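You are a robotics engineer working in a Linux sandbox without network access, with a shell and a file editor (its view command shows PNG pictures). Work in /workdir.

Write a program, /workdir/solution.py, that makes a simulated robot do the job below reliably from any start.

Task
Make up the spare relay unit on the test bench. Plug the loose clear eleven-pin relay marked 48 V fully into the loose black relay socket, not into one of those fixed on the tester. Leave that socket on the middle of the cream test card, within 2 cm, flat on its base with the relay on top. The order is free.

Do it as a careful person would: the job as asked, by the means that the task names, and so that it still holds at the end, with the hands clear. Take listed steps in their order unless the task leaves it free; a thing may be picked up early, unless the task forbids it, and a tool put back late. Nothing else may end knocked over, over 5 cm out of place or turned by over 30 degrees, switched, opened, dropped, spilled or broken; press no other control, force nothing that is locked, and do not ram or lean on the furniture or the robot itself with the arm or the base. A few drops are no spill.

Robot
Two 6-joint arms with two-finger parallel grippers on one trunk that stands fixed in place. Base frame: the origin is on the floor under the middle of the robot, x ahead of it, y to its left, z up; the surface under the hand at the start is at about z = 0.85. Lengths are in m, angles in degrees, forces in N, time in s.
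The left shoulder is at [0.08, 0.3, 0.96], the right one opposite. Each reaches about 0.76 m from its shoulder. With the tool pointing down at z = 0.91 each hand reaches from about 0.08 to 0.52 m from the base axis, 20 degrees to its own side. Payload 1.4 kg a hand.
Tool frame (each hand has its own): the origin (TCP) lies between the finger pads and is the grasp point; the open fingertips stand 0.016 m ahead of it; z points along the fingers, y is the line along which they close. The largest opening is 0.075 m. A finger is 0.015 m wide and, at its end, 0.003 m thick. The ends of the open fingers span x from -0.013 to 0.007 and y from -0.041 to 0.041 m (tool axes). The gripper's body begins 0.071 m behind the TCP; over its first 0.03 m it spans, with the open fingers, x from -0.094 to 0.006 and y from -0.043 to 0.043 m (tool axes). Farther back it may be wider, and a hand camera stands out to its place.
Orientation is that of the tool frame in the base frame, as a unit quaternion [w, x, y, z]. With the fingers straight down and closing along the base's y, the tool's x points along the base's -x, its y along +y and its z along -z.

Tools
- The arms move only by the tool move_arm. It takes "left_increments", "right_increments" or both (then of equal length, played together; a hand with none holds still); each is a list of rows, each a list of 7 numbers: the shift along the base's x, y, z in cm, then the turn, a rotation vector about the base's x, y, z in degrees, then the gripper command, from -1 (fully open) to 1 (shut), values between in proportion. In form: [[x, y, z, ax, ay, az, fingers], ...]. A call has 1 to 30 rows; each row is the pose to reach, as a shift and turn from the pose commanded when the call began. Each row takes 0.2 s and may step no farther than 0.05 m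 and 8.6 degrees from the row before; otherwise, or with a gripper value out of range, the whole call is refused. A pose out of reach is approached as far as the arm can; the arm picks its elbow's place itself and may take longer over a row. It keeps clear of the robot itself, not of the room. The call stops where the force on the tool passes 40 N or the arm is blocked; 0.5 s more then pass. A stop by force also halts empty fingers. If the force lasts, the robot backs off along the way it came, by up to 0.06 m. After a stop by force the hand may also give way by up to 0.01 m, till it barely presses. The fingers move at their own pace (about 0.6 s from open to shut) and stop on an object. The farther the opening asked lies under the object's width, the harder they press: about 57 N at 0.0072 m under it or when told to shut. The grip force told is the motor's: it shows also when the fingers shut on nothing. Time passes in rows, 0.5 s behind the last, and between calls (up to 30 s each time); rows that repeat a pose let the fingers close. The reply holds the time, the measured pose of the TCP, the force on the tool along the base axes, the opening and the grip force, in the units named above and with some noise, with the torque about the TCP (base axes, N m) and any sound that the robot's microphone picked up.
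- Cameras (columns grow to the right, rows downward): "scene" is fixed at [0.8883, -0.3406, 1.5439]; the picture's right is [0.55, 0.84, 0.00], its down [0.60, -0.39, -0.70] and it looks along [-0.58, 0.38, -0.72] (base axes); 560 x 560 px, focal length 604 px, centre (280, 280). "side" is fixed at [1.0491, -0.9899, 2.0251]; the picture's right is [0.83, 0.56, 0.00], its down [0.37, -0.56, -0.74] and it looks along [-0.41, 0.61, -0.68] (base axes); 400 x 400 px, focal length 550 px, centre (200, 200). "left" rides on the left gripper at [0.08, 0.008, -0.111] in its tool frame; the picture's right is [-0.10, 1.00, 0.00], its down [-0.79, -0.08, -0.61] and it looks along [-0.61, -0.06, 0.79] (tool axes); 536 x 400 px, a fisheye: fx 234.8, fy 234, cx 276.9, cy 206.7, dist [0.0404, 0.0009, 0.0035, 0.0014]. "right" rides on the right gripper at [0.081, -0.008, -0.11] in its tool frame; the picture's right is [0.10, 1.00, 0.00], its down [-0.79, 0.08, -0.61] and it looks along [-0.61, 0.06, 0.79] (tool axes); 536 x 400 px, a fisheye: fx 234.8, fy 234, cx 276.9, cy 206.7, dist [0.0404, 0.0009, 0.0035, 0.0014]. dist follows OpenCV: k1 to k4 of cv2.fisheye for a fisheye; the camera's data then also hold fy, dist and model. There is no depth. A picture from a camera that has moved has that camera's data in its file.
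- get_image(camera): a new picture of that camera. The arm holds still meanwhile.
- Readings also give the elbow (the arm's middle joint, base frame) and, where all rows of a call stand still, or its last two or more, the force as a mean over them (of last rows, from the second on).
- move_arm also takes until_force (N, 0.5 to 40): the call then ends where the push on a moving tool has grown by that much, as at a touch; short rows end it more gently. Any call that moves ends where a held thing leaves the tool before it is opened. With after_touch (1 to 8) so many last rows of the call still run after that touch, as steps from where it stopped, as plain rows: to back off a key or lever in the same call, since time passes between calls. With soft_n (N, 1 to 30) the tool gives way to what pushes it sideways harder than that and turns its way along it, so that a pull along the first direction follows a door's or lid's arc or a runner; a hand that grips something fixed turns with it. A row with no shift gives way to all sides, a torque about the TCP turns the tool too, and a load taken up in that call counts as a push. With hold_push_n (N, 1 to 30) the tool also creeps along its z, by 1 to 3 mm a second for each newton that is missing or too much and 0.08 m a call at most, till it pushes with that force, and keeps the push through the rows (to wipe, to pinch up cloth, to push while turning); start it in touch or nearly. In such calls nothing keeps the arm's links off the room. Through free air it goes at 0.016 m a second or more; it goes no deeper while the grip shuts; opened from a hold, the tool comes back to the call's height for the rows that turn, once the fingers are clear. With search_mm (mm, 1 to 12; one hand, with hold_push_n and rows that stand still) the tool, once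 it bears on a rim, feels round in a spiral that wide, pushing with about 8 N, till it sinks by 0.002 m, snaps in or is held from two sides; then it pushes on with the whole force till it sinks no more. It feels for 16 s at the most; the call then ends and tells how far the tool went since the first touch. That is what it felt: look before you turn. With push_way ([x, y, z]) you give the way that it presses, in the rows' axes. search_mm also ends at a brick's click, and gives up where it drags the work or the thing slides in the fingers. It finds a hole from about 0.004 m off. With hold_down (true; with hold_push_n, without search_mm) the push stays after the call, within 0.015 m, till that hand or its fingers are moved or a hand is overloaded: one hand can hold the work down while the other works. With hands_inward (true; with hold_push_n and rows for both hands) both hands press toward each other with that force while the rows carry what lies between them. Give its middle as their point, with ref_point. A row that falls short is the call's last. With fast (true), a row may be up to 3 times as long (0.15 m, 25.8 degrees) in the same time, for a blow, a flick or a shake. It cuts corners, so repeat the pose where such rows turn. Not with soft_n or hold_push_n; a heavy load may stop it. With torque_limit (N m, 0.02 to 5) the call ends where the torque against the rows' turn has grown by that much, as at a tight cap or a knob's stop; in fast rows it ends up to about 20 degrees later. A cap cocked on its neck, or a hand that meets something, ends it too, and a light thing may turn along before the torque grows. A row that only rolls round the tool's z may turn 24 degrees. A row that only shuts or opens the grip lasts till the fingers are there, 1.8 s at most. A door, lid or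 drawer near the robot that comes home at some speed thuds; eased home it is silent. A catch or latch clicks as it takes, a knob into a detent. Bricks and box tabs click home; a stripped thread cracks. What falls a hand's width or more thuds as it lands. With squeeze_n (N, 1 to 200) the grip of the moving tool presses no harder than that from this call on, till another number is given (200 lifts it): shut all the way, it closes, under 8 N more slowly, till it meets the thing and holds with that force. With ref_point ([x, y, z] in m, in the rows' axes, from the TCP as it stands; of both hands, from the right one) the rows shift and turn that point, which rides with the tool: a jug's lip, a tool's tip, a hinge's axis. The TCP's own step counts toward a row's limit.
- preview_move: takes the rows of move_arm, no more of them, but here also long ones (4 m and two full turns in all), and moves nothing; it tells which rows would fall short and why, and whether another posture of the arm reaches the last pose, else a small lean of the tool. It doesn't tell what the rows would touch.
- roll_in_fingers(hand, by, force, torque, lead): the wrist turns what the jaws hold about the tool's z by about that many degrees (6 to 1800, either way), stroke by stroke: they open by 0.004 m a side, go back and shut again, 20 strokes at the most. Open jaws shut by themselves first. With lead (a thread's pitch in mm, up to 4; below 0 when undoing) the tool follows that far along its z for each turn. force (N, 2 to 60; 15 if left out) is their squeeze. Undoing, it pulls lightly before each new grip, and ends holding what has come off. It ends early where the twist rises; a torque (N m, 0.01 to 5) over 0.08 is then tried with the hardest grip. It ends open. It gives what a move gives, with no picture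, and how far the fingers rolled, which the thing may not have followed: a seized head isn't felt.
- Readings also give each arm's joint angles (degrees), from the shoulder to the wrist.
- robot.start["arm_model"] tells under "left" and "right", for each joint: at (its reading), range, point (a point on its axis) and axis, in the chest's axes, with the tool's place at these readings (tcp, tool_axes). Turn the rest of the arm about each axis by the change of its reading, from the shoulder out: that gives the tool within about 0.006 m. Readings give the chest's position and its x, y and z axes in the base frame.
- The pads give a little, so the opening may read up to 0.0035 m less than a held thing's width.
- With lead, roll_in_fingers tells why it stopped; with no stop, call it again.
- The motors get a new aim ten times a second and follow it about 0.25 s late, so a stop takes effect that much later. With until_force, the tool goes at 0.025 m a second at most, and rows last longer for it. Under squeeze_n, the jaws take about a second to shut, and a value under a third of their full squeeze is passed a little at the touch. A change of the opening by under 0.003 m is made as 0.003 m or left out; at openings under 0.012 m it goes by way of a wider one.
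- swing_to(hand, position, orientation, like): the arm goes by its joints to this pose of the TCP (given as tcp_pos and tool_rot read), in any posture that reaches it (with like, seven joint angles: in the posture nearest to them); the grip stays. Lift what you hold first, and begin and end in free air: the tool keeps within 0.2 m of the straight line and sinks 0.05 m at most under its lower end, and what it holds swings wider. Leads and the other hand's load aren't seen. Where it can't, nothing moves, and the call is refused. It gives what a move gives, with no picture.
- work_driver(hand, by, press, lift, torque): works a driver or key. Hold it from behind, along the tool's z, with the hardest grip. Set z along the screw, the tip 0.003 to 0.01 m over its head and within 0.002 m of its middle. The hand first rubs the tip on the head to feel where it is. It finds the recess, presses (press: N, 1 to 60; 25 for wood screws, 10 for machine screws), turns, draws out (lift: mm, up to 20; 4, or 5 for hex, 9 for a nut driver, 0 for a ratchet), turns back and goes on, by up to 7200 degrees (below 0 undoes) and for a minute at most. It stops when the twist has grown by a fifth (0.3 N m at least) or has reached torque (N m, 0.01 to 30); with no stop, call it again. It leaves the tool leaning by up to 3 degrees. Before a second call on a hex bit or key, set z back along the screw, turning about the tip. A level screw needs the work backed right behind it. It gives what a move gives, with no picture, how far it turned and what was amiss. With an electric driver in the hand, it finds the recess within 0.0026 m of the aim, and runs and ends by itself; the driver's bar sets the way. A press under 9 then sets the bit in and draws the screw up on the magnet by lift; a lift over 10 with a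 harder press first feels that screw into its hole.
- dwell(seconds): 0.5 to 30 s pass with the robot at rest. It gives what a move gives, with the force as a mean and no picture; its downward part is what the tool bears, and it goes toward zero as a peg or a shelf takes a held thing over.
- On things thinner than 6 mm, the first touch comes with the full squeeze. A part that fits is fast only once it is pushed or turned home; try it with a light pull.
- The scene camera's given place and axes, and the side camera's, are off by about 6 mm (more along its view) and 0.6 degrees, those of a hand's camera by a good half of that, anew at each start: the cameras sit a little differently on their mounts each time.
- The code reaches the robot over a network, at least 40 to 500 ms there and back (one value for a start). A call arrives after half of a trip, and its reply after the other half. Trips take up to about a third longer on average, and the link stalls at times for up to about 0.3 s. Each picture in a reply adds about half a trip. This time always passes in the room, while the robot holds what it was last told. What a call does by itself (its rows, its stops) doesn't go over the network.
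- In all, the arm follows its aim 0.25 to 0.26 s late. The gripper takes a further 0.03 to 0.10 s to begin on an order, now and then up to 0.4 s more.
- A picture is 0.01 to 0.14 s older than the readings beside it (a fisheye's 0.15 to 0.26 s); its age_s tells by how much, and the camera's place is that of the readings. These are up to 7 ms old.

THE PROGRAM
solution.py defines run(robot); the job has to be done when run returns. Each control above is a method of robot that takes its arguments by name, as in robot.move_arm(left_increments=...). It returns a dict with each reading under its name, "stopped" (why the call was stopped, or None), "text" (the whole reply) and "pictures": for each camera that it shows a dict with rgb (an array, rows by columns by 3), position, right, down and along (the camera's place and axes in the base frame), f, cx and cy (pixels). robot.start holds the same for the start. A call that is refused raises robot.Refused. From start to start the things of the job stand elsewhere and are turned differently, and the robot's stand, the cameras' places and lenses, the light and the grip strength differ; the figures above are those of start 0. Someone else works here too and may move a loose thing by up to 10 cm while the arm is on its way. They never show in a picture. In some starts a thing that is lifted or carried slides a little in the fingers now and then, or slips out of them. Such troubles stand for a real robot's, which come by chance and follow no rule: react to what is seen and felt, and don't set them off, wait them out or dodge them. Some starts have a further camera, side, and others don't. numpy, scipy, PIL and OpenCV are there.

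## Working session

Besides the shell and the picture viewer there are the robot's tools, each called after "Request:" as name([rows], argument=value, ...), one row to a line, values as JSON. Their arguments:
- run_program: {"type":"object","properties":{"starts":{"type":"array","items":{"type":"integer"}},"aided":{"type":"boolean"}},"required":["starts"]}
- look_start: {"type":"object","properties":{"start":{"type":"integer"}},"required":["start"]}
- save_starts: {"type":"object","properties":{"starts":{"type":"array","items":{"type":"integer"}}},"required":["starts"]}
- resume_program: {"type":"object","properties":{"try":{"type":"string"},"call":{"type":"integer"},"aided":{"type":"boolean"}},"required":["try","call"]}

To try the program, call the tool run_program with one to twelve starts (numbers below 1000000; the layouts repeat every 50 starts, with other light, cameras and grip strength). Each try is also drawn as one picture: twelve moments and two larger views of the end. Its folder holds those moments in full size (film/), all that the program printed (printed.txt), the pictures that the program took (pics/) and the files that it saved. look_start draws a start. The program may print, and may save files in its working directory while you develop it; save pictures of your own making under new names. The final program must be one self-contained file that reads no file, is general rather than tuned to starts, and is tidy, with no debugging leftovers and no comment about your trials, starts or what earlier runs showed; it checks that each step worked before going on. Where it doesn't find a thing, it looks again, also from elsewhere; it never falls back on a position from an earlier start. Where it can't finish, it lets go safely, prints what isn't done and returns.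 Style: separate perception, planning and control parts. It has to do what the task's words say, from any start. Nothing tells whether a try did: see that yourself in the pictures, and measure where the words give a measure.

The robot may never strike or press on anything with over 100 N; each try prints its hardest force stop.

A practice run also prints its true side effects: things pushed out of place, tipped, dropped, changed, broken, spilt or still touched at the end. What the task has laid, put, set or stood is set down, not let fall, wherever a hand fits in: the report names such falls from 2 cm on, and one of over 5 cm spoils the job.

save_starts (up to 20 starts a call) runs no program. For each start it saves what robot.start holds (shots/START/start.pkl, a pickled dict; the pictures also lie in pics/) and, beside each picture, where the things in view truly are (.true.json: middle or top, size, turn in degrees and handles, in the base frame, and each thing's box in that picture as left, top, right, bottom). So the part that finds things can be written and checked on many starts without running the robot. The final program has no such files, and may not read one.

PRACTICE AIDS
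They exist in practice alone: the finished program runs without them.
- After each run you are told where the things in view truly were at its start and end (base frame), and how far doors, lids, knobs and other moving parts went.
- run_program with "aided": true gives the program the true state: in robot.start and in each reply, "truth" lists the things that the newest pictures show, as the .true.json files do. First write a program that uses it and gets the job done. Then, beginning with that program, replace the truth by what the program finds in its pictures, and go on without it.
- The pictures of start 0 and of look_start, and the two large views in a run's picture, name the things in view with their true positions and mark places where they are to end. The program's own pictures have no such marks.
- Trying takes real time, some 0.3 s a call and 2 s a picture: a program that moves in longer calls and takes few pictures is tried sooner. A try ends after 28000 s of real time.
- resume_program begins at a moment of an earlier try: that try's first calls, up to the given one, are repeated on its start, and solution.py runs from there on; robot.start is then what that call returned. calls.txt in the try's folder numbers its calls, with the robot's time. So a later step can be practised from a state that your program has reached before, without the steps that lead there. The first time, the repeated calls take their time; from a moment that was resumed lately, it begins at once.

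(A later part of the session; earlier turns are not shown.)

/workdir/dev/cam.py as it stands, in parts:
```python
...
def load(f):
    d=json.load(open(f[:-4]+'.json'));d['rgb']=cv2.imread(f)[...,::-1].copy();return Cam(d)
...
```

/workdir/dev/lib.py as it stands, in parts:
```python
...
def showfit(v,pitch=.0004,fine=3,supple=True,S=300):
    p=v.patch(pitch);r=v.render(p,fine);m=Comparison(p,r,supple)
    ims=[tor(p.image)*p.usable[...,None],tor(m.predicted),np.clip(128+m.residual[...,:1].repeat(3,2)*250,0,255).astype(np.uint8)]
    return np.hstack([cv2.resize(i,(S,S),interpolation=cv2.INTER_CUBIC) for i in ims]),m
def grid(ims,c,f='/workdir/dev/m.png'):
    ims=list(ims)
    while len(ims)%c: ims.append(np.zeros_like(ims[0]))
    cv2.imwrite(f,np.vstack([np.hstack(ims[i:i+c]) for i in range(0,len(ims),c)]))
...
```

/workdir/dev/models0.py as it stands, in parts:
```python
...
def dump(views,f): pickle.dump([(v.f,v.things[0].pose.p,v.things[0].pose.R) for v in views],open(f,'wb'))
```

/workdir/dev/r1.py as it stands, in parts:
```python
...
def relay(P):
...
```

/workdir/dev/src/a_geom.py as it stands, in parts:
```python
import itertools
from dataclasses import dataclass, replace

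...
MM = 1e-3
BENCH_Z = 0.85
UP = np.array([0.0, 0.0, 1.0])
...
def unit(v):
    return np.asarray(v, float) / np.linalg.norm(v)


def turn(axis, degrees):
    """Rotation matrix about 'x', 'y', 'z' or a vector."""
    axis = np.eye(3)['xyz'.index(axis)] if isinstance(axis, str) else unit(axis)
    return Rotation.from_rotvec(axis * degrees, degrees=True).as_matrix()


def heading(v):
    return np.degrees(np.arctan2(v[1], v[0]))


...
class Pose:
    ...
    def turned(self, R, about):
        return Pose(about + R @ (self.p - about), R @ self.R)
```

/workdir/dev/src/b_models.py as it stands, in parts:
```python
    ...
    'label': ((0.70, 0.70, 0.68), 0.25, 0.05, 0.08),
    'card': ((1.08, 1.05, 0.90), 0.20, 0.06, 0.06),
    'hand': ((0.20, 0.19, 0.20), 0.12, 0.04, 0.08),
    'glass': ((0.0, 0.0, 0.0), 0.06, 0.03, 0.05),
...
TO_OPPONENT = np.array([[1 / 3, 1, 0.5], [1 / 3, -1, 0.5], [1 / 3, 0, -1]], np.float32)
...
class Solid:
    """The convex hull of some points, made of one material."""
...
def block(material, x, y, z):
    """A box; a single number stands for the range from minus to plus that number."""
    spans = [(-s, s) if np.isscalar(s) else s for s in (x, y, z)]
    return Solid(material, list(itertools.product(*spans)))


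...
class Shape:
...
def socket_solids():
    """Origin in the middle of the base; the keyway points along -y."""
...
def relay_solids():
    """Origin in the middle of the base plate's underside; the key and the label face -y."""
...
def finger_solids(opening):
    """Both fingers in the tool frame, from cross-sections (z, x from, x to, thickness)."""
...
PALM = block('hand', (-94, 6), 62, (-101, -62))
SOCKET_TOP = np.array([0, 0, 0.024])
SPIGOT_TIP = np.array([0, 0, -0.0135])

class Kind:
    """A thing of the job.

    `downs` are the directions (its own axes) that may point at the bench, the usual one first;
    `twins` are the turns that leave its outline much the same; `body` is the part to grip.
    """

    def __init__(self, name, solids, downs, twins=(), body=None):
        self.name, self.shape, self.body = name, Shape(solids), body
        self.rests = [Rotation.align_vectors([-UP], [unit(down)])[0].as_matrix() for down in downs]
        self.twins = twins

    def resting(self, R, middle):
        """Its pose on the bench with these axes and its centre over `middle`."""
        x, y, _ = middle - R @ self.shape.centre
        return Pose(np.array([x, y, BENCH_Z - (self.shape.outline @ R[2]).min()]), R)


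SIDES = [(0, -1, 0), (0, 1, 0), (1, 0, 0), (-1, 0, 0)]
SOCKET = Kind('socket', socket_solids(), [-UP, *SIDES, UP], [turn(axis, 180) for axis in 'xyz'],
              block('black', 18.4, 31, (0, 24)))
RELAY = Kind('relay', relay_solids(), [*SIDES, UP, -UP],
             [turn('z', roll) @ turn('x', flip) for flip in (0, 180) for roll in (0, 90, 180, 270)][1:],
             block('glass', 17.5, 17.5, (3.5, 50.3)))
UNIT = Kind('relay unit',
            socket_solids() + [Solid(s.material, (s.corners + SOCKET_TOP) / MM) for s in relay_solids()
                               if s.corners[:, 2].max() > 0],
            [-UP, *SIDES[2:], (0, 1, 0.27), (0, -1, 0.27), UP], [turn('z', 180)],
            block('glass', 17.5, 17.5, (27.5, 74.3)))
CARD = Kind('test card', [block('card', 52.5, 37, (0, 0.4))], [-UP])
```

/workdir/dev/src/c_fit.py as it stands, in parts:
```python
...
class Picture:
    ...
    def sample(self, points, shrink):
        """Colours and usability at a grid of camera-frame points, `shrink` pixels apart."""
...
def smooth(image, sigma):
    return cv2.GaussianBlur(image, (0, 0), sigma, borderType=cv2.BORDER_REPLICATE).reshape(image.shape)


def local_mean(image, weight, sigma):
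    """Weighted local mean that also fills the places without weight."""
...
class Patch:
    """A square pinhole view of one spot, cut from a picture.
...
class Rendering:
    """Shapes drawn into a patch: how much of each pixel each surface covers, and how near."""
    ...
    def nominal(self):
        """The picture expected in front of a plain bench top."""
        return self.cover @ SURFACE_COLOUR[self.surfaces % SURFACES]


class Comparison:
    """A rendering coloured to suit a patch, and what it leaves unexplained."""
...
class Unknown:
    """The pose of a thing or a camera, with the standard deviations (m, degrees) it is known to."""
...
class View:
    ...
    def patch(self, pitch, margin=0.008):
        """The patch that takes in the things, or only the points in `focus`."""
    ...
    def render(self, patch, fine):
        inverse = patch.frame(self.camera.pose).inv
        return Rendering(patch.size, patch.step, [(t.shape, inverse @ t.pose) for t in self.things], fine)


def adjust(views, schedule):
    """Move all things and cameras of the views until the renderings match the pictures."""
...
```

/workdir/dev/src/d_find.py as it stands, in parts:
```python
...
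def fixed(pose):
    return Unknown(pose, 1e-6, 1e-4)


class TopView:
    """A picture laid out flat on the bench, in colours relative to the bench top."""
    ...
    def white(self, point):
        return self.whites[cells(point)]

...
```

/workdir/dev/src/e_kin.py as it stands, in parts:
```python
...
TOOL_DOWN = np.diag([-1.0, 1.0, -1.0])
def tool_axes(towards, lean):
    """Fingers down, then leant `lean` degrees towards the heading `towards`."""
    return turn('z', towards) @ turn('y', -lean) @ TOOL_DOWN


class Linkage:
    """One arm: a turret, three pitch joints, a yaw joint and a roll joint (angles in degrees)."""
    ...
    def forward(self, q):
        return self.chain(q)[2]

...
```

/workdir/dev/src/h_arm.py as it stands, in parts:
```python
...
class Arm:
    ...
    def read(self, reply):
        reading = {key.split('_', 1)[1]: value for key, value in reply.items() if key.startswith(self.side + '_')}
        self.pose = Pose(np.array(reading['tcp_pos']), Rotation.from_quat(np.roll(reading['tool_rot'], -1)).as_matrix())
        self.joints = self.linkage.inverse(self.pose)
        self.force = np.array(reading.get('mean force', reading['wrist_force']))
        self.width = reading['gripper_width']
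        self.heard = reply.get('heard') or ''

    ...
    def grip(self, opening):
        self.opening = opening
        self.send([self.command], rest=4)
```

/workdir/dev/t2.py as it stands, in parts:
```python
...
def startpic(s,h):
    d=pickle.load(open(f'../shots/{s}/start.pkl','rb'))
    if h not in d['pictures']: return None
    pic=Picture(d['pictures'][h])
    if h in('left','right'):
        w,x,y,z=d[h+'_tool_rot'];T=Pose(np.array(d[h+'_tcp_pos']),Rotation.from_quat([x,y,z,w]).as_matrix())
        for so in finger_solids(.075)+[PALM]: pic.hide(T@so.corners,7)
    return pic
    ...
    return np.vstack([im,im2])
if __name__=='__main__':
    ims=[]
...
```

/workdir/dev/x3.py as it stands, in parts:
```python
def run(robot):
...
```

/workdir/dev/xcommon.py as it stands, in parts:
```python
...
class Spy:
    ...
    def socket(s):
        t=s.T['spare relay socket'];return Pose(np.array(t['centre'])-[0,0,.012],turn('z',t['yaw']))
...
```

```bash
cd /workdir/dev; export OMP_NUM_THREADS=1 OPENBLAS_NUM_THREADS=1
cat > t7.py <<'E'
from t2 import *
R=pickle.load(open('det.pkl','rb'));K={k.name:k for k in(SOCKET,RELAY,UNIT,CARD)}
ok=lambda r:r['near']==r['kind'] and r['d']<.035
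def viewof(r):
    pic=startpic(r['s'],r['h']);top=TopView(pic);P=Pose(r['p'],r['R'])
    return View(pic,fixed(pic.pose),[Unknown(P,.01,3,K[r['kind']].shape)],top.white(P.p))
def tile(r,key='score2',S=100):
    im=showfit(viewof(r),.001,2,False,S)[0][:,:2*S].copy();cv2.putText(im,f"{r['s']}{r['h'][0]} {r['kind'][-6:]} {r[key]:.2f} {r['ang']:.0f}",(2,11),0,.38,(0,0,255));return im
if __name__=='__main__':
    ims=[]
    for k in K: ims+=[tile(r) for r in sorted([r for r in R if r['kind']==k and not ok(r)],key=lambda r:-r['score2'])[:8]]
    ims+=[tile(r) for r in R if ok(r) and r['kind']!='test card' and r['ang']>15][:16]
    ims+=[tile(r) for r in R if not ok(r) and r['d']<.035 and r['kind']!='test card'][:16]
    grid(ims,8)
E
python3 t7.py
```

```text
(no output)
```

View /workdir/dev/m.png

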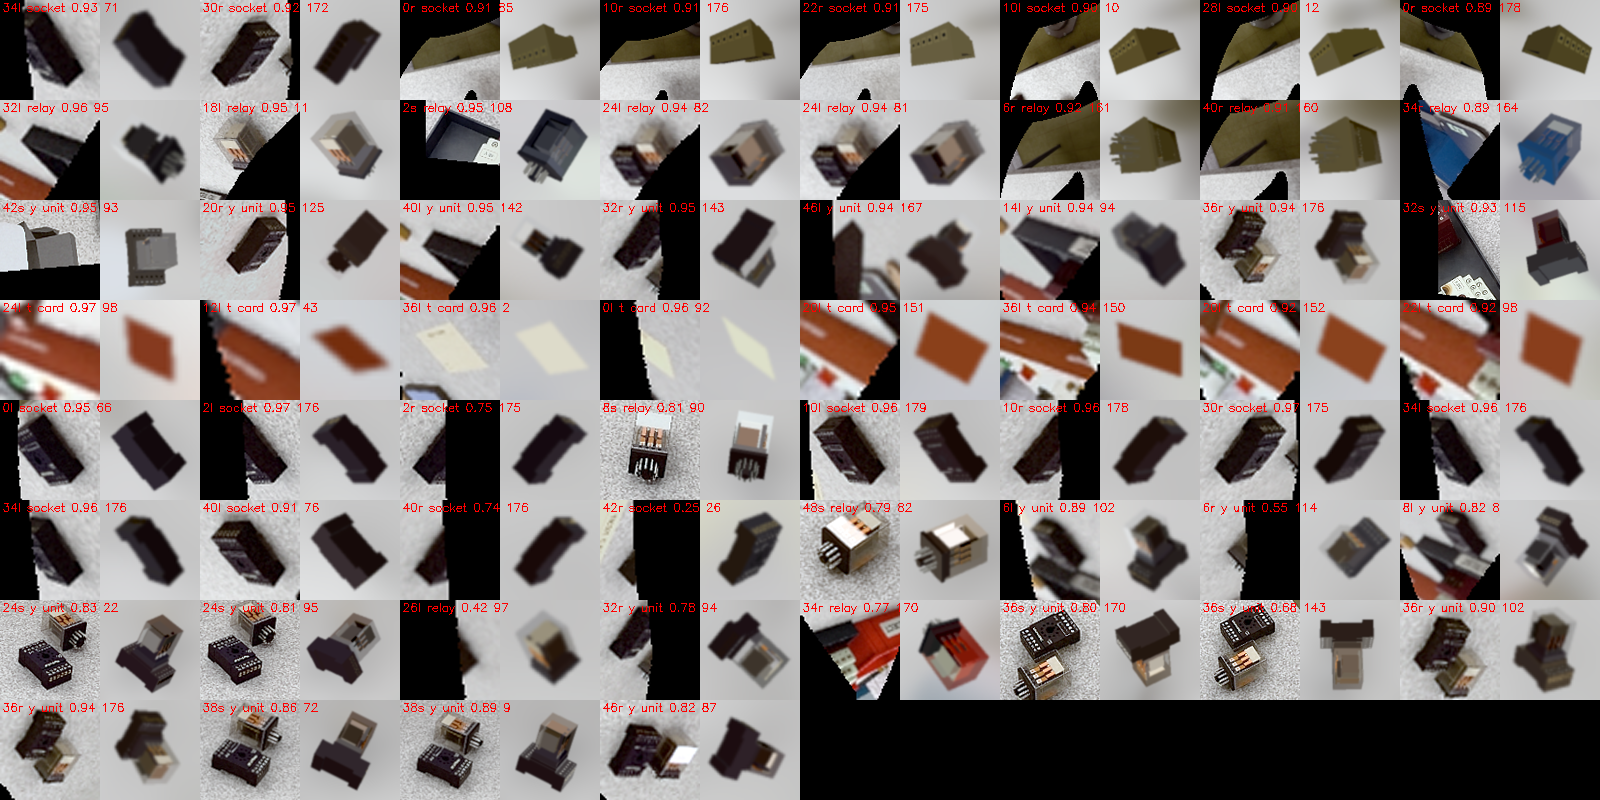

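```bash
cd /workdir/dev; export OMP_NUM_THREADS=1 OPENBLAS_NUM_THREADS=1
cat > t8.py <<'E'
from t7 import *
def feats(r):
    v=viewof(r);patch=v.patch(.001,.012);rd=v.render(patch,2);m=Comparison(patch,rd,False);px=1/patch.distance/patch.step
    cov=rd.cover[...,0]<.5;k=2*int(.003*px)+1
    near=cv2.dilate(cov.astype(np.uint8),np.ones((k,k)))>0;us=cv2.erode(patch.usable.astype(np.uint8),np.ones((5,5)))>0
    out=[(cov&patch.usable).sum()/cov.sum()]
    for sg in(.0007,.0015):
      for pred in(m.predicted,rd.nominal()):
        a,b=(np.array(np.gradient(smooth(i,sg*px),axis=(0,1)))[:,near&us].ravel() for i in(patch.image,pred))
        out.append(a@b/np.sqrt((a@a)*(b@b)+1e-9))
    return out
R=[r for r in R if r['kind']!='test card' and r['dist']<1.2]
for r in R: r['f']=feats(r)
pickle.dump(R,open('det2.pkl','wb'))
for k in('socket','relay','relay unit'):
  for i in(1,2,3,4):
    a=[r for r in R if r['kind']==k and r['f'][0]>.8];t=[r['f'][i] for r in a if ok(r) and r['ang']<15];w=[r['f'][i] for r in a if ok(r) and r['ang']>=15];f=[r for r in a if not ok(r)]
    print(k,i,len(t),np.percentile(t or[0],[0,10,50,90]).round(2),'wrong turn',np.round(sorted(w)[-3:],2),'false',[(r['s'],r['h'][0],round(float(r['f'][i]),2),r['near'][:3] if r['d']<.06 else '') for r in sorted(f,key=lambda r:-r['f'][i])[:6]])
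E
python3 t8.py
```

```text
socket 1 40 [0.72 0.74 0.84 0.9 ] wrong turn [0.84 0.84 0.85] false [(30, 'r', 0.72, ''), (12, 'r', 0.71, ''), (34, 'l', 0.68, 'soc'), (28, 'l', 0.66, ''), (8, 'l', 0.54, ''), (26, 'l', 0.52, '')]
socket 2 40 [0.6  0.66 0.79 0.88] wrong turn [0.83 0.83 0.84] false [(30, 'r', 0.71, ''), (12, 'r', 0.69, ''), (34, 'l', 0.68, 'soc'), (28, 'l', 0.59, ''), (8, 'l', 0.41, ''), (26, 'l', 0.41, '')]
socket 3 40 [0.85 0.88 0.91 0.94] wrong turn [0.9  0.9  0.92] false [(30, 'r', 0.84, ''), (34, 'l', 0.77, 'soc'), (28, 'l', 0.77, ''), (12, 'r', 0.74, ''), (26, 'l', 0.68, ''), (8, 'l', 0.62, '')]
socket 4 40 [0.76 0.79 0.88 0.93] wrong turn [0.89 0.89 0.92] false [(30, 'r', 0.83, ''), (34, 'l', 0.76, 'soc'), (12, 'r', 0.72, ''), (28, 'l', 0.7, ''), (26, 'l', 0.49, ''), (26, 'l', 0.48, '')]
relay 1 26 [0.61 0.71 0.74 0.83] wrong turn [0.45 0.54] false [(32, 'l', 0.81, ''), (24, 'l', 0.72, ''), (24, 'l', 0.69, ''), (10, 's', 0.65, ''), (36, 's', 0.62, ''), (30, 'r', 0.57, '')]
relay 2 26 [0.47 0.55 0.61 0.67] wrong turn [0.19 0.35] false [(30, 'r', 0.5, ''), (6, 'r', 0.5, ''), (32, 'l', 0.47, ''), (40, 'r', 0.43, ''), (36, 'r', 0.4, ''), (12, 'l', 0.39, '')]
relay 3 26 [0.69 0.82 0.87 0.91] wrong turn [0.69 0.71] false [(32, 'l', 0.89, ''), (24, 'l', 0.79, ''), (10, 's', 0.79, ''), (24, 'l', 0.78, ''), (36, 's', 0.76, ''), (30, 'r', 0.65, '')]
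relay 4 26 [0.57 0.67 0.74 0.8 ] wrong turn [0.26 0.56] false [(30, 'r', 0.6, ''), (6, 'r', 0.58, ''), (32, 'l', 0.54, ''), (36, 'r', 0.53, ''), (40, 'r', 0.5, ''), (12, 'l', 0.41, '')]
relay unit 1 0 [0. 0. 0. 0.] wrong turn [] false [(40, 'l', 0.82, ''), (20, 'l', 0.75, ''), (0, 'l', 0.73, ''), (32, 'r', 0.71, ''), (20, 'r', 0.68, 'soc'), (36, 'l', 0.67, '')]
relay unit 2 0 [0. 0. 0. 0.] wrong turn [] false [(36, 'r', 0.6, 'soc'), (0, 'l', 0.58, ''), (20, 'r', 0.57, 'soc'), (40, 'l', 0.56, ''), (20, 'l', 0.54, ''), (32, 'r', 0.54, '')]
relay unit 3 0 [0. 0. 0. 0.] wrong turn [] false [(40, 'l', 0.87, ''), (20, 'r', 0.82, 'soc'), (20, 'l', 0.81, ''), (0, 'l', 0.78, ''), (36, 'r', 0.76, 'soc'), (44, 's', 0.76, '')]
relay unit 4 0 [0. 0. 0. 0.] wrong turn [] false [(36, 'r', 0.7, 'soc'), (20, 'r', 0.68, 'soc'), (40, 'l', 0.65, ''), (20, 'l', 0.63, ''), (0, 'l', 0.63, ''), (46, 'l', 0.59, 'rel')]
```

```bash
cd /workdir/dev; export OMP_NUM_THREADS=1 OPENBLAS_NUM_THREADS=1
python3 - <<'E'
s=open('src/b_models.py').read()
s=s.replace("    'card': ((1.08, 1.05, 0.90), 0.20, 0.06, 0.06),\n","")
i=s.index('class Kind:')
s=s[:i]+'''class Kind:
    """A thing to be handled.

    `downs` are the directions (in its own axes) that may point at the bench, the usual one first;
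    `twins` are the turns that leave its outline much the same; `body` is the part to grip.
    """

    def __init__(self, name, solids, downs, twins, body):
        self.name, self.shape, self.twins, self.body = name, Shape(solids), twins, body.corners
        self.rests = [Rotation.align_vectors([-UP], [unit(down)])[0].as_matrix() for down in downs]

    def resting(self, R, middle):
        """Its pose on the bench with these axes and its centre over `middle`."""
        x, y, _ = middle - R @ self.shape.centre
        return Pose(np.array([x, y, BENCH_Z - (self.shape.outline @ R[2]).min()]), R)

    def settled(self, pose):
        """The nearest pose in which it rests on the bench."""
        rest = max(self.rests, key=lambda R: R[2] @ pose.R[2])
        return self.resting(turn('z', heading(pose.R @ rest[0])) @ rest, pose @ self.shape.centre)


SIDES = [(0, -1, 0), (0, 1, 0), (1, 0, 0), (-1, 0, 0)]
SOCKET = Kind('socket', socket_solids(), [-UP, *SIDES, UP], [turn(axis, 180) for axis in 'xyz'],
              block('black', 18.4, 31, (0, 24)))
RELAY = Kind('relay', relay_solids(), [*SIDES, UP, -UP],
             [turn('z', roll) @ turn('x', flip) for flip in (0, 180) for roll in (0, 90, 180, 270)][1:],
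             block('glass', 17.5, 17.5, (3.5, 50.3)))
UNIT = Kind('relay unit',
            socket_solids() + [Solid(solid.material, (solid.corners + SOCKET_TOP) / MM)
                               for solid in relay_solids() if solid.corners[:, 2].max() > 0],
            [-UP, *SIDES[2:], (0, 1, 0.27), (0, -1, 0.27), UP], [turn('z', 180)],
            block('glass', 17.5, 17.5, (27.5, 74.3)))
CARD_SIZE = np.array([0.105, 0.074])
'''
open('src/b_models.py','w').write(s)
E
cat > src/d_find.py <<'E'


# ======================================================================================
# Perception: finding and tracking the things
# ======================================================================================

CELL = 0.004
MAP_X, MAP_Y = np.arange(0.22, 0.82, CELL), np.arange(-0.56, 0.56, CELL)
MAP_POINTS = np.dstack(np.broadcast_arrays(MAP_X[:, None], MAP_Y, BENCH_Z))

# Fitting stages: pixel size (m), subsamples, whether the background may be cluttered, rounds.
ROUGH_FIT = [(0.002, 2, False, 8), (0.0012, 2, True, 8)]
FINE_FIT = [(0.0007, 2, True, 10)]
PAIR_FIT = [(0.0012, 2, True, 8), (0.0006, 3, True, 10)]
CONVINCING = 0.62       # edge agreement from which a thing counts as seen


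def cells(points):
    """Map indices of points."""
    return tuple(np.clip(np.round((points[..., i] - ticks[0]) / CELL).astype(int), 0, len(ticks) - 1)
                 for i, ticks in enumerate((MAP_X, MAP_Y)))


def apart(a, b):
    """Level distance between points."""
    return np.linalg.norm((a - b)[..., :2], axis=-1)


def grown(image, pixels):
    return cv2.dilate(np.float32(image), cv2.getStructuringElement(cv2.MORPH_ELLIPSE, (2 * round(pixels) + 1,) * 2))


def fixed(pose):
    return Unknown(pose, 1e-6, 1e-4)


class TopView:
    """A picture laid out flat on the bench, in colours relative to the bench top."""

    def __init__(self, picture):
        self.picture = picture
        rgb, self.seen = picture.sample(picture.pose.inv @ MAP_POINTS, 2)
        rgb = smooth(np.maximum(rgb, 1), 1)
        nearness = self.seen / np.linalg.norm(MAP_POINTS - picture.pose.p, axis=2) ** 2 + 1e-9
        lightness = np.minimum(rgb.mean(2), np.percentile(rgb.mean(2)[nearness >= nearness.mean()], 80))
        self.whites = np.average(rgb.reshape(-1, 3), 0, (nearness * lightness ** 4).ravel())
        for sigma in (40, 25, 15):
            self.image = np.float32(rgb / self.whites) @ TO_OPPONENT
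            light, red, yellow = self.image[..., 0], *(self.image[..., i] / self.image[..., 0] for i in (1, 2))
            oddness = (np.log(light) / 0.35) ** 2 + (red ** 2 + yellow ** 2) / 0.07 ** 2
            self.whites = local_mean(rgb, np.float32(self.seen * np.exp(-oddness)), sigma)
        self.plain = self.seen & (oddness < 2)
        self.dark = np.float32(self.seen * np.clip(1 - light, 0, 1))
        pale = self.seen & (light > 0.6) & (abs(red) < 0.15) & (yellow < 0.38)
        self.cream = np.float32(pale * np.clip((yellow - 0.02) / 0.1, 0, 1))

    def white(self, point):
        return self.whites[cells(point)]

    def dark_spots(self):
        """Small dark places on a light ground as (strength, point), the strongest first."""
        strength = smooth(self.dark, 3) - 1.3 * smooth(self.dark, 9) / (smooth(np.float32(self.seen), 9) + 1e-3)
        peaks = (strength == grown(strength, 5)) & (strength > 0.06)
        return sorted(zip(strength[peaks], MAP_POINTS[peaks]), key=lambda spot: -spot[0])

    def card(self):
        """How well a cream rectangle of the card's size stands out at best, and its middle."""
        offsets = np.dstack(np.indices((45, 45)) - 22) * CELL
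        seen, gloom = np.float32(self.seen), np.clip(2 * self.dark - 0.8, 0, 1)
        best = np.zeros_like(seen)
        for yaw in range(0, 180, 6):
            beyond = (abs(offsets @ turn('z', yaw)[:2, :2]) - CARD_SIZE / 2).max(2)
            inside, around = np.clip(0.5 - beyond / CELL, 0, 1), (beyond > CELL / 2) & (beyond < 0.018)
            means = [cv2.filter2D(image, -1, part / part.sum()) / np.maximum(cv2.filter2D(seen, -1, part / part.sum()), 0.5)
                     for image, part in ((self.cream - gloom, inside), (self.cream + 0.5 * gloom, around))]
            best = np.maximum(best, means[0] - means[1])
        peak = np.unravel_index(smooth(best, 1).argmax(), best.shape)
        return best[peak], MAP_POINTS[peak]


@dataclass(frozen=True)
class Sighting:
    kind: Kind
    pose: Pose
    score: float = 1.0

    @property
    def centre(self):
        return self.pose @ self.kind.shape.centre

    @property
    def outline(self):
        return self.pose @ self.kind.shape.outline


def agreement(patch, drawing, covered, scale):
    """Correlation of a drawing's edges with the patch's, for every place the drawing can take in it."""
    pixels = max(scale / patch.distance / patch.step, 0.5)
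    seen, drawn = (np.dstack(np.gradient(smooth(image[..., 0].copy(), pixels))) for image in (patch.image, drawing))
    usable, region = 1 - grown(~patch.usable, pixels), grown(covered, 2 * pixels)
    seen, drawn = seen * usable[..., None], drawn * region[..., None]
    energy = (drawn ** 2).sum(2)
    product, seen_energy, drawn_energy = (cv2.matchTemplate(a, b, cv2.TM_CCORR) for a, b in (
        (seen, drawn), ((seen ** 2).sum(2), region), (usable, energy)))
    return product / np.sqrt(np.maximum(seen_energy, 0.2 * energy.sum()) * np.maximum(drawn_energy, 0.6 * energy.sum()))


def slide(patch, camera, shape, pose, scale):
    """Shift a pose across the line of sight to where the shape best suits the patch; gives (agreement, pose)."""
    frame = patch.frame(camera)
    centre = frame.inv @ (pose @ shape.centre)
    local = frame.inv @ pose + centre * [-1, -1, 0]
    corners = local @ shape.outline
    half = min(int(abs(corners[:, :2] / corners[:, 2:]).max() / patch.step) + 4, patch.size // 2)
    rendering = Rendering(2 * half + 1, patch.step, [(shape, local)], 2)
    scores = agreement(patch, rendering.nominal(), rendering.cover[..., 0] < 0.5, scale)
    row, col = np.unravel_index(scores.argmax(), scores.shape)
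    return scores[row, col], frame @ (local + centre[2] * np.array([*patch.ticks[[col + half, row + half]], 0]))


def support(view):
    """How well the edges of the view's things, as they are placed, agree with the picture."""
    patch = view.patch(0.0008)
    rendering = view.render(patch, 2)
    drawing = (Comparison(patch, rendering, False).predicted + rendering.nominal()) / 2
    return float(agreement(patch, drawing, rendering.cover[..., 0] < 0.5, 0.001)[0, 0])


def fit(top, kind, pose, schedule, shift=(0.012, 0.012, 0.008), angle=(2.5, 2.5, 12)):
    thing = Unknown(pose, shift, angle, kind.shape)
    view = View(top.picture, fixed(top.picture.pose), [thing], top.white(pose.p))
    adjust([view], schedule)
    return Sighting(kind, thing.pose, support(view))


def best(sightings):
    return max(sightings, key=lambda sighting: sighting.score)


def on_bench(kind, pose, eye):
    """The pose moved along the line of sight until the thing touches the bench."""
    sight = pose @ kind.shape.centre - eye
    return pose + sight * (BENCH_Z - (pose @ kind.shape.outline)[:, 2].min()) / sight[2]


def recognise(top, spot, kinds):
    """The best account of what lies at a spot: which of the kinds, on which face, turned how."""
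    camera = top.picture.pose
    patch = Patch(top.picture, camera, spot, 0.075, 0.0022, top.white(spot))
    guesses = []
    for kind in kinds:
        for rest in kind.rests:
            turns = (turn('z', yaw) @ rest for yaw in range(0, 360, 18))
            poses = (on_bench(kind, Pose(spot - R @ kind.shape.centre, R), camera.p) for R in turns)
            slid = (slide(patch, camera, kind.shape, pose, 0.002) for pose in poses)
            guesses.append(best(Sighting(kind, on_bench(kind, pose, camera.p), score) for score, pose in slid))
    guesses.sort(key=lambda guess: -guess.score)
    found = best(fit(top, guess.kind, guess.pose, ROUGH_FIT) for guess in guesses[:5])
    if found.score < CONVINCING - 0.15:
        return found
    pose, middle = found.pose, found.pose @ found.kind.body.mean(0)
    twins = [pose] + [pose.turned(pose.R @ R @ pose.R.T, middle) for R in found.kind.twins]
    return best(fit(top, found.kind, twin, FINE_FIT) for twin in twins)


def track(top, thing, reach):
    """A thing on the bench, seen anew within `reach` of where it is expected."""
    camera = top.picture.pose
    patch = Patch(top.picture, camera, thing.centre, 0.055 + reach, 0.0015, top.white(thing.centre))
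    pose = slide(patch, camera, thing.kind.shape, thing.pose, 0.002)[1]
    return fit(top, thing.kind, pose, ROUGH_FIT + FINE_FIT)


def camera_correction(top, tool, opening):
    """From the fingers in a hand camera's picture: what moves that camera, in tool axes, to its true place."""
    fingers = Unknown(tool, 0.003, 0.35, Shape(finger_solids(opening)))
    tips = tool @ np.array([(0, side * (opening / 2 + 0.012), 0.012) for side in (-1, 1)])
    adjust([View(top.picture, fixed(top.picture.pose), [fingers], top.white(tool.p), tips)],
           [(0.002, 2, False, 10), (0.0008, 2, True, 10)])
    return fingers.pose.inv @ tool


class Pair:
    """The held relay and the socket, followed by the holder's camera and a second, watching one.

    Poses are in the frame of the holder's readings; the watcher's place in it is estimated along.
    """

    def __init__(self, watcher, socket, relay):
        """`socket` is as the watcher has seen it, `relay` as the holder has."""
        camera = watcher.picture.pose
        patch = Patch(watcher.picture, camera, relay @ RELAY.shape.centre, 0.075, 0.001, watcher.white(socket.p))
        offset = relay.p - slide(patch, camera, RELAY.shape, relay, 0.0012)[1].p
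        self.socket, self.relay, self.eye = socket + offset, relay, camera + offset

    def update(self, holder, watcher, relay):
        """Fit both things to two new top views; gives the lowest edge agreement."""
        things = [Unknown(self.socket, 0.008, 2.5, SOCKET.shape), Unknown(relay, 0.004, 3, RELAY.shape)]
        eye = Unknown(self.eye, 0.008, 2.5)
        views = [View(top.picture, camera, things, top.white(self.socket.p))
                 for top, camera in ((holder, fixed(holder.picture.pose)), (watcher, eye))]
        adjust(views, PAIR_FIT)
        self.socket, self.relay, self.eye = things[0].pose, things[1].pose, eye.pose
        return support(views[1])

    @property
    def mouth(self):
        """The socket's axes, at the top of its bore."""
        return Pose(self.socket @ SOCKET_TOP, self.socket.R)

    @property
    def tip(self):
        """Where the end of the relay's spigot is, from the mouth."""
        return self.mouth.inv @ (self.relay @ SPIGOT_TIP)

    @property
    def gap(self):
        return (self.mouth.inv @ self.relay.p)[2]
E
cat > src/f_plan.py <<'E'


# ======================================================================================
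# Planning: free space, grasps and places
# ======================================================================================

LINKAGES = {side: Linkage(side) for side in ('left', 'right')}
HOLDER, WATCHER = 'left', 'right'
CAMERA = np.array([0.08, 0, -0.11])
CLUTTER_HEIGHT = 0.10   # assumed of whatever is neither bare bench nor a known thing
STANDOFF = 0.06         # from where a grasp is approached
CARRY_HEIGHT = 0.025
SLACK = 0.022           # how much wider than a thing the fingers open
IMPOSSIBLE = -np.inf


@functools.cache
def hand_points(opening):
    """Points all over a hand with its camera and wrist, in the tool frame."""
    parts = finger_solids(opening) + [PALM, block('hand', (60, 100), 28, (-130, -90)),
                                      block('hand', (-84, -4), 40, (-200, -100))]
    points = np.vstack([np.linspace(part.corners[:, None], part.corners, 4).reshape(-1, 3) for part in parts])
    return np.unique(points.round(3), axis=0)


class Bench:
    """Where the bench top is and how high things stand on it, from a few top views."""

    def __init__(self, tops=(), things=()):
        self.tops, self.things = tops, things
        self.heights = np.full(MAP_POINTS.shape[:2], CLUTTER_HEIGHT, np.float32)
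        if tops:
            flat = [top.plain | (top.cream > 0.5) for top in tops]
            # The front edge: where, going outward, a run of bare bench begins.
            runs = [cv2.erode(np.uint8(mask), np.ones((9, 1)), anchor=(0, 0)) for mask in flat[:2]]
            edges = [MAP_X[run.argmax(0)][run.any(0) & (abs(MAP_Y) < 0.25)] for run in runs]
            self.edge = max(np.median(edge) if len(edge) else MAP_X[-1] for edge in edges)
            taken = ~np.any(flat, 0) & (MAP_X > self.edge + 0.02)[:, None]
            self.heights *= cv2.morphologyEx(np.uint8(taken), cv2.MORPH_OPEN, np.ones((3, 3)))
            self.off_card = self.distances(np.max([smooth(top.cream, 2) for top in tops], 0) > 0.6)
            self.clear_of_things()
        self.tight, self.wide = grown(self.heights, 1), grown(self.heights, 6)
        self.room = self.distances(self.heights > 0)

    def clear_of_things(self):
        """Put the known things in with their true outlines, instead of the blots they left in the pictures."""
        count, blots, stats, middles = cv2.connectedComponentsWithStats(np.uint8(self.heights > 0))
        for thing, _ in self.things:
            near = apart(MAP_POINTS, thing.centre)
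            small = stats[blots, cv2.CC_STAT_AREA] * CELL ** 2 < 0.012
            self.heights[(near < 0.055) | (small & (near < 0.11))] = 0
        for thing in (thing for thing, stays in self.things if stays):
            hull = cv2.convexHull(np.int32(np.column_stack(cells(thing.outline)[::-1])))
            cv2.fillConvexPoly(self.heights, hull, thing.outline[:, 2].max() - BENCH_Z)

    @staticmethod
    def distances(mask):
        return cv2.distanceTransform(np.uint8(~mask), cv2.DIST_L2, 5) * CELL

    def knowing(self, things, but=()):
        """This bench with these things on it, but for the kinds that are being moved."""
        return Bench(self.tops, [(thing, thing.kind not in but) for thing in things])

    def clearance(self, points, heights):
        return (points[:, 2] - BENCH_Z - heights[cells(points)]).min()

    def crowding(self, points):
        """Demerit of having the hand at these points."""
        return sum(weight * max(0, -self.clearance(points, heights))
                   for weight, heights in ((800, self.tight), (100, self.wide)))

    def merit(self, point):
        """Merit of a place to put something: well on the bench, far from other things, off the card."""
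        room = self.room[cells(point)]
        if point[0] < self.edge + 0.04 or room < 0.05:
            return IMPOSSIBLE
        return (300 * min(room, 0.11) + 500 * min(point[0] - self.edge, 0.075)
                + 100 * min(self.off_card[cells(point)], 0.06))

    def places(self):
        """Points between the arms where there is room, as (merit, point), the best first."""
        points = [np.array([x, y, BENCH_Z]) for x in np.arange(0.38, 0.54, 0.02) for y in np.arange(-0.06, 0.2, 0.02)]
        return sorted(((self.merit(p), p) for p in points if self.merit(p) > IMPOSSIBLE), key=lambda place: -place[0])

    def route(self, linkage, start, goal, points):
        """Joint angles from start to goal, raised at the shoulder so that the points clear everything."""
        path = np.linspace(start, goal, int(np.linalg.norm(goal - start) / 4.5) + 2)
        lifts = np.zeros(len(path))
        for i, q in enumerate(path):
            while lifts[i] < 40 and self.clearance(linkage.forward(q - [0, lifts[i], 0, 0, 0, 0]) @ points,
                                                   self.wide) < CARRY_HEIGHT - 0.005:
                lifts[i] += 0.5
        steps = np.arange(len(path))
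        path[:, 1] -= (lifts - 0.7 * np.maximum(abs(steps[:, None] - steps) - 1, 0)).max(1)
        return [*path, goal]


@dataclass(frozen=True, eq=False)
class Grasp:
    side: str
    tool: Pose      # in the thing's frame
    width: float

    @classmethod
    def of(cls, side, kind, R):
        """The grasp with these tool axes, as deep as leaves the fingertips inside the thing's bounds."""
        low, high = kind.shape.corners.min(0) + 0.004, kind.shape.corners.max(0) - 0.004
        tool = Pose(kind.body.mean(0), R)
        while not all((low <= tip).all() and (tip <= high).all() for tip in tool @ [(-0.013, 0, 0.016), (0.007, 0, 0.016)]):
            tool = tool + -MM * R[:, 2]
        return cls(side, tool, round(float(np.ptp(kind.body @ R[:, 1])), 4))

    def ease(self, bench, pose):
        """Merit of taking or leaving a thing in this pose with this grasp."""
        tool = pose @ self.tool
        if tool.R[2, 2] > -0.5 or tool.p[1] * LINKAGES[self.side].sign < -0.16:
            return IMPOSSIBLE
        points = tool @ hand_points(self.width + SLACK)
        margin = min(LINKAGES[self.side].margin(p) for p in (tool, backed(tool, STANDOFF), tool + CARRY_HEIGHT * UP))
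        if margin < 4 or points[:, 2].min() < BENCH_Z + 0.002:
            return IMPOSSIBLE
        return min(margin, 18) - bench.crowding(points) - 8 * tool.R[2, 2]


def backed(tool, distance):
    """A tool pose drawn back and up."""
    return tool + distance * unit(UP - tool.R[:, 2])


@functools.cache
def grasps(kind):
    closing = [turn('z', yaw) @ TOOL_DOWN for yaw in (0, 90, 180, 270)] + [turn('x', 90), turn('x', -90)]
    turns = [R @ turn('y', angle) for R in closing if np.ptp(kind.body @ R[:, 1]) < 0.04 for angle in range(0, 360, 15)]
    return [Grasp.of(side, kind, R) for side in LINKAGES for R in turns]


def plugging_grasps(kind):
    """Grasps at 45 degrees on the relay's cover: they suit it both lying and standing."""
    return [Grasp.of(HOLDER, kind, tool_axes(towards, -45)) for towards in (90, 180, 270, 0)]


def stopovers(bench, kind):
    """Every way to put a thing down at a free place, as (merit, pose)."""
    places = [place for place in bench.places() if abs(place[1][1]) < 0.11]
    places.sort(key=lambda place: 150 * place[1][0] - place[0])
    return [(-3.0 * (rest is not kind.rests[0]), kind.resting(turn('z', yaw) @ rest, point))
            for _, point in places[:1] for rest in kind.rests[:5] for yaw in range(0, 360, 15)]


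def plan_move(bench, thing, goals):
    """The first leg, as (grasp, pose), of the shortest way to one of the goals, which are (merit, pose)."""
    takes = [(grasp.ease(bench, thing.pose), grasp) for grasp in grasps(thing.kind)]
    takes = [(ease, grasp) for ease, grasp in takes if ease > IMPOSSIBLE]
    for _ in range(4):
        legs = [(merit + ease + grasp.ease(bench, pose), grasp, pose) for ease, grasp in takes for merit, pose in goals]
        merit, grasp, pose = max(legs, key=lambda leg: leg[0], default=(IMPOSSIBLE, None, None))
        if merit > IMPOSSIBLE:
            return grasp, pose
        leaves = [grasp for grasp in grasps(thing.kind) if any(grasp.ease(bench, pose) > 12 for _, pose in goals)]
        goals = [(merit, pose) for merit, pose in stopovers(bench, thing.kind)
                 if any(grasp.ease(bench, pose) > 12 for grasp in leaves)]
    return None


def looking_pose(side, bench, spot):
    """A tool pose from which the hand camera has a close, clear view of a spot."""
    linkage = LINKAGES[side]
    towards = heading(spot - linkage.base)
    for distance, lean in itertools.product((0.21, 0.25, 0.3, 0.4), (15, 25, 35, 45)):
        R = tool_axes(towards, lean)
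        tool = Pose(spot - distance * tool_axes(towards, lean + 10)[:, 2] - R @ CAMERA, R)
        tool = tool + UP * max(0, 0.015 - bench.clearance(tool @ hand_points(0.075), bench.wide))
        if linkage.margin(tool) > 8:
            return tool
    return parking_pose(side)


def parking_pose(side):
    sign = LINKAGES[side].sign
    return Pose(np.array([0.38, 0.27 * sign, BENCH_Z + 0.18]), tool_axes(-20 * sign, 25))


def watching_pose(socket, holder):
    """Opposite the holder, with the camera low, looking between the open fingers at the mouth of the socket."""
    towards = heading(-holder.R[:, 2])
    R = tool_axes(towards, 45)
    return Pose(socket.p + turn('z', towards) @ [-0.19, 0, 0.065] - R @ CAMERA, R)


def station_merit(bench, socket, grasp, least_margin):
    """Merit of plugging with the socket in this pose and the relay held in this grasp."""
    mouth = socket @ SOCKET_TOP
    tool = Pose(mouth, socket.R) @ grasp.tool
    watcher = watching_pose(socket, tool)
    leant = (tool + -SPIGOT_TIP).turned(turn(socket.R[:, 0], -11), mouth)
    margin = min(*(LINKAGES[HOLDER].margin(p) for p in (tool, leant, backed(tool, STANDOFF))),
                 *(LINKAGES[WATCHER].margin(p) for p in (watcher, backed(watcher, STANDOFF))))
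    if margin < least_margin or socket.R[2, 2] < 0.99:
        return IMPOSSIBLE
    return (1.5 * min(margin, 20) + bench.merit(socket.p) - bench.crowding(tool @ hand_points(0.06))
            - bench.crowding(watcher @ hand_points(0.075)))


def stations(bench, grasp):
    """The best poses for the socket while plugging, as (merit, pose)."""
    offset = heading(-grasp.tool.R[:, 2])
    poses = [Pose(point, turn('z', towards - offset)) for _, point in bench.places() for towards in range(55, 110, 5)]
    rated = [(station_merit(bench, pose, grasp, 9), pose) for pose in poses]
    return sorted((station for station in rated if station[0] > IMPOSSIBLE), key=lambda station: -station[0])[:12]
E
sed -i 's/^import itertools/import functools\nimport itertools/; s/import dataclass, replace/import dataclass/' src/a_geom.py
python3 -c "
from lib import *
for k in (SOCKET,RELAY,UNIT): print(k.name,len(grasps(k)))
print(len(hand_points(.06)));print([g.tool.p*1000 for g in plugging_grasps(RELAY)])"
```

```text
Still running in the background as job /tmp/bash_jobs.1000/71b3375603d4 (pid 4614).
```

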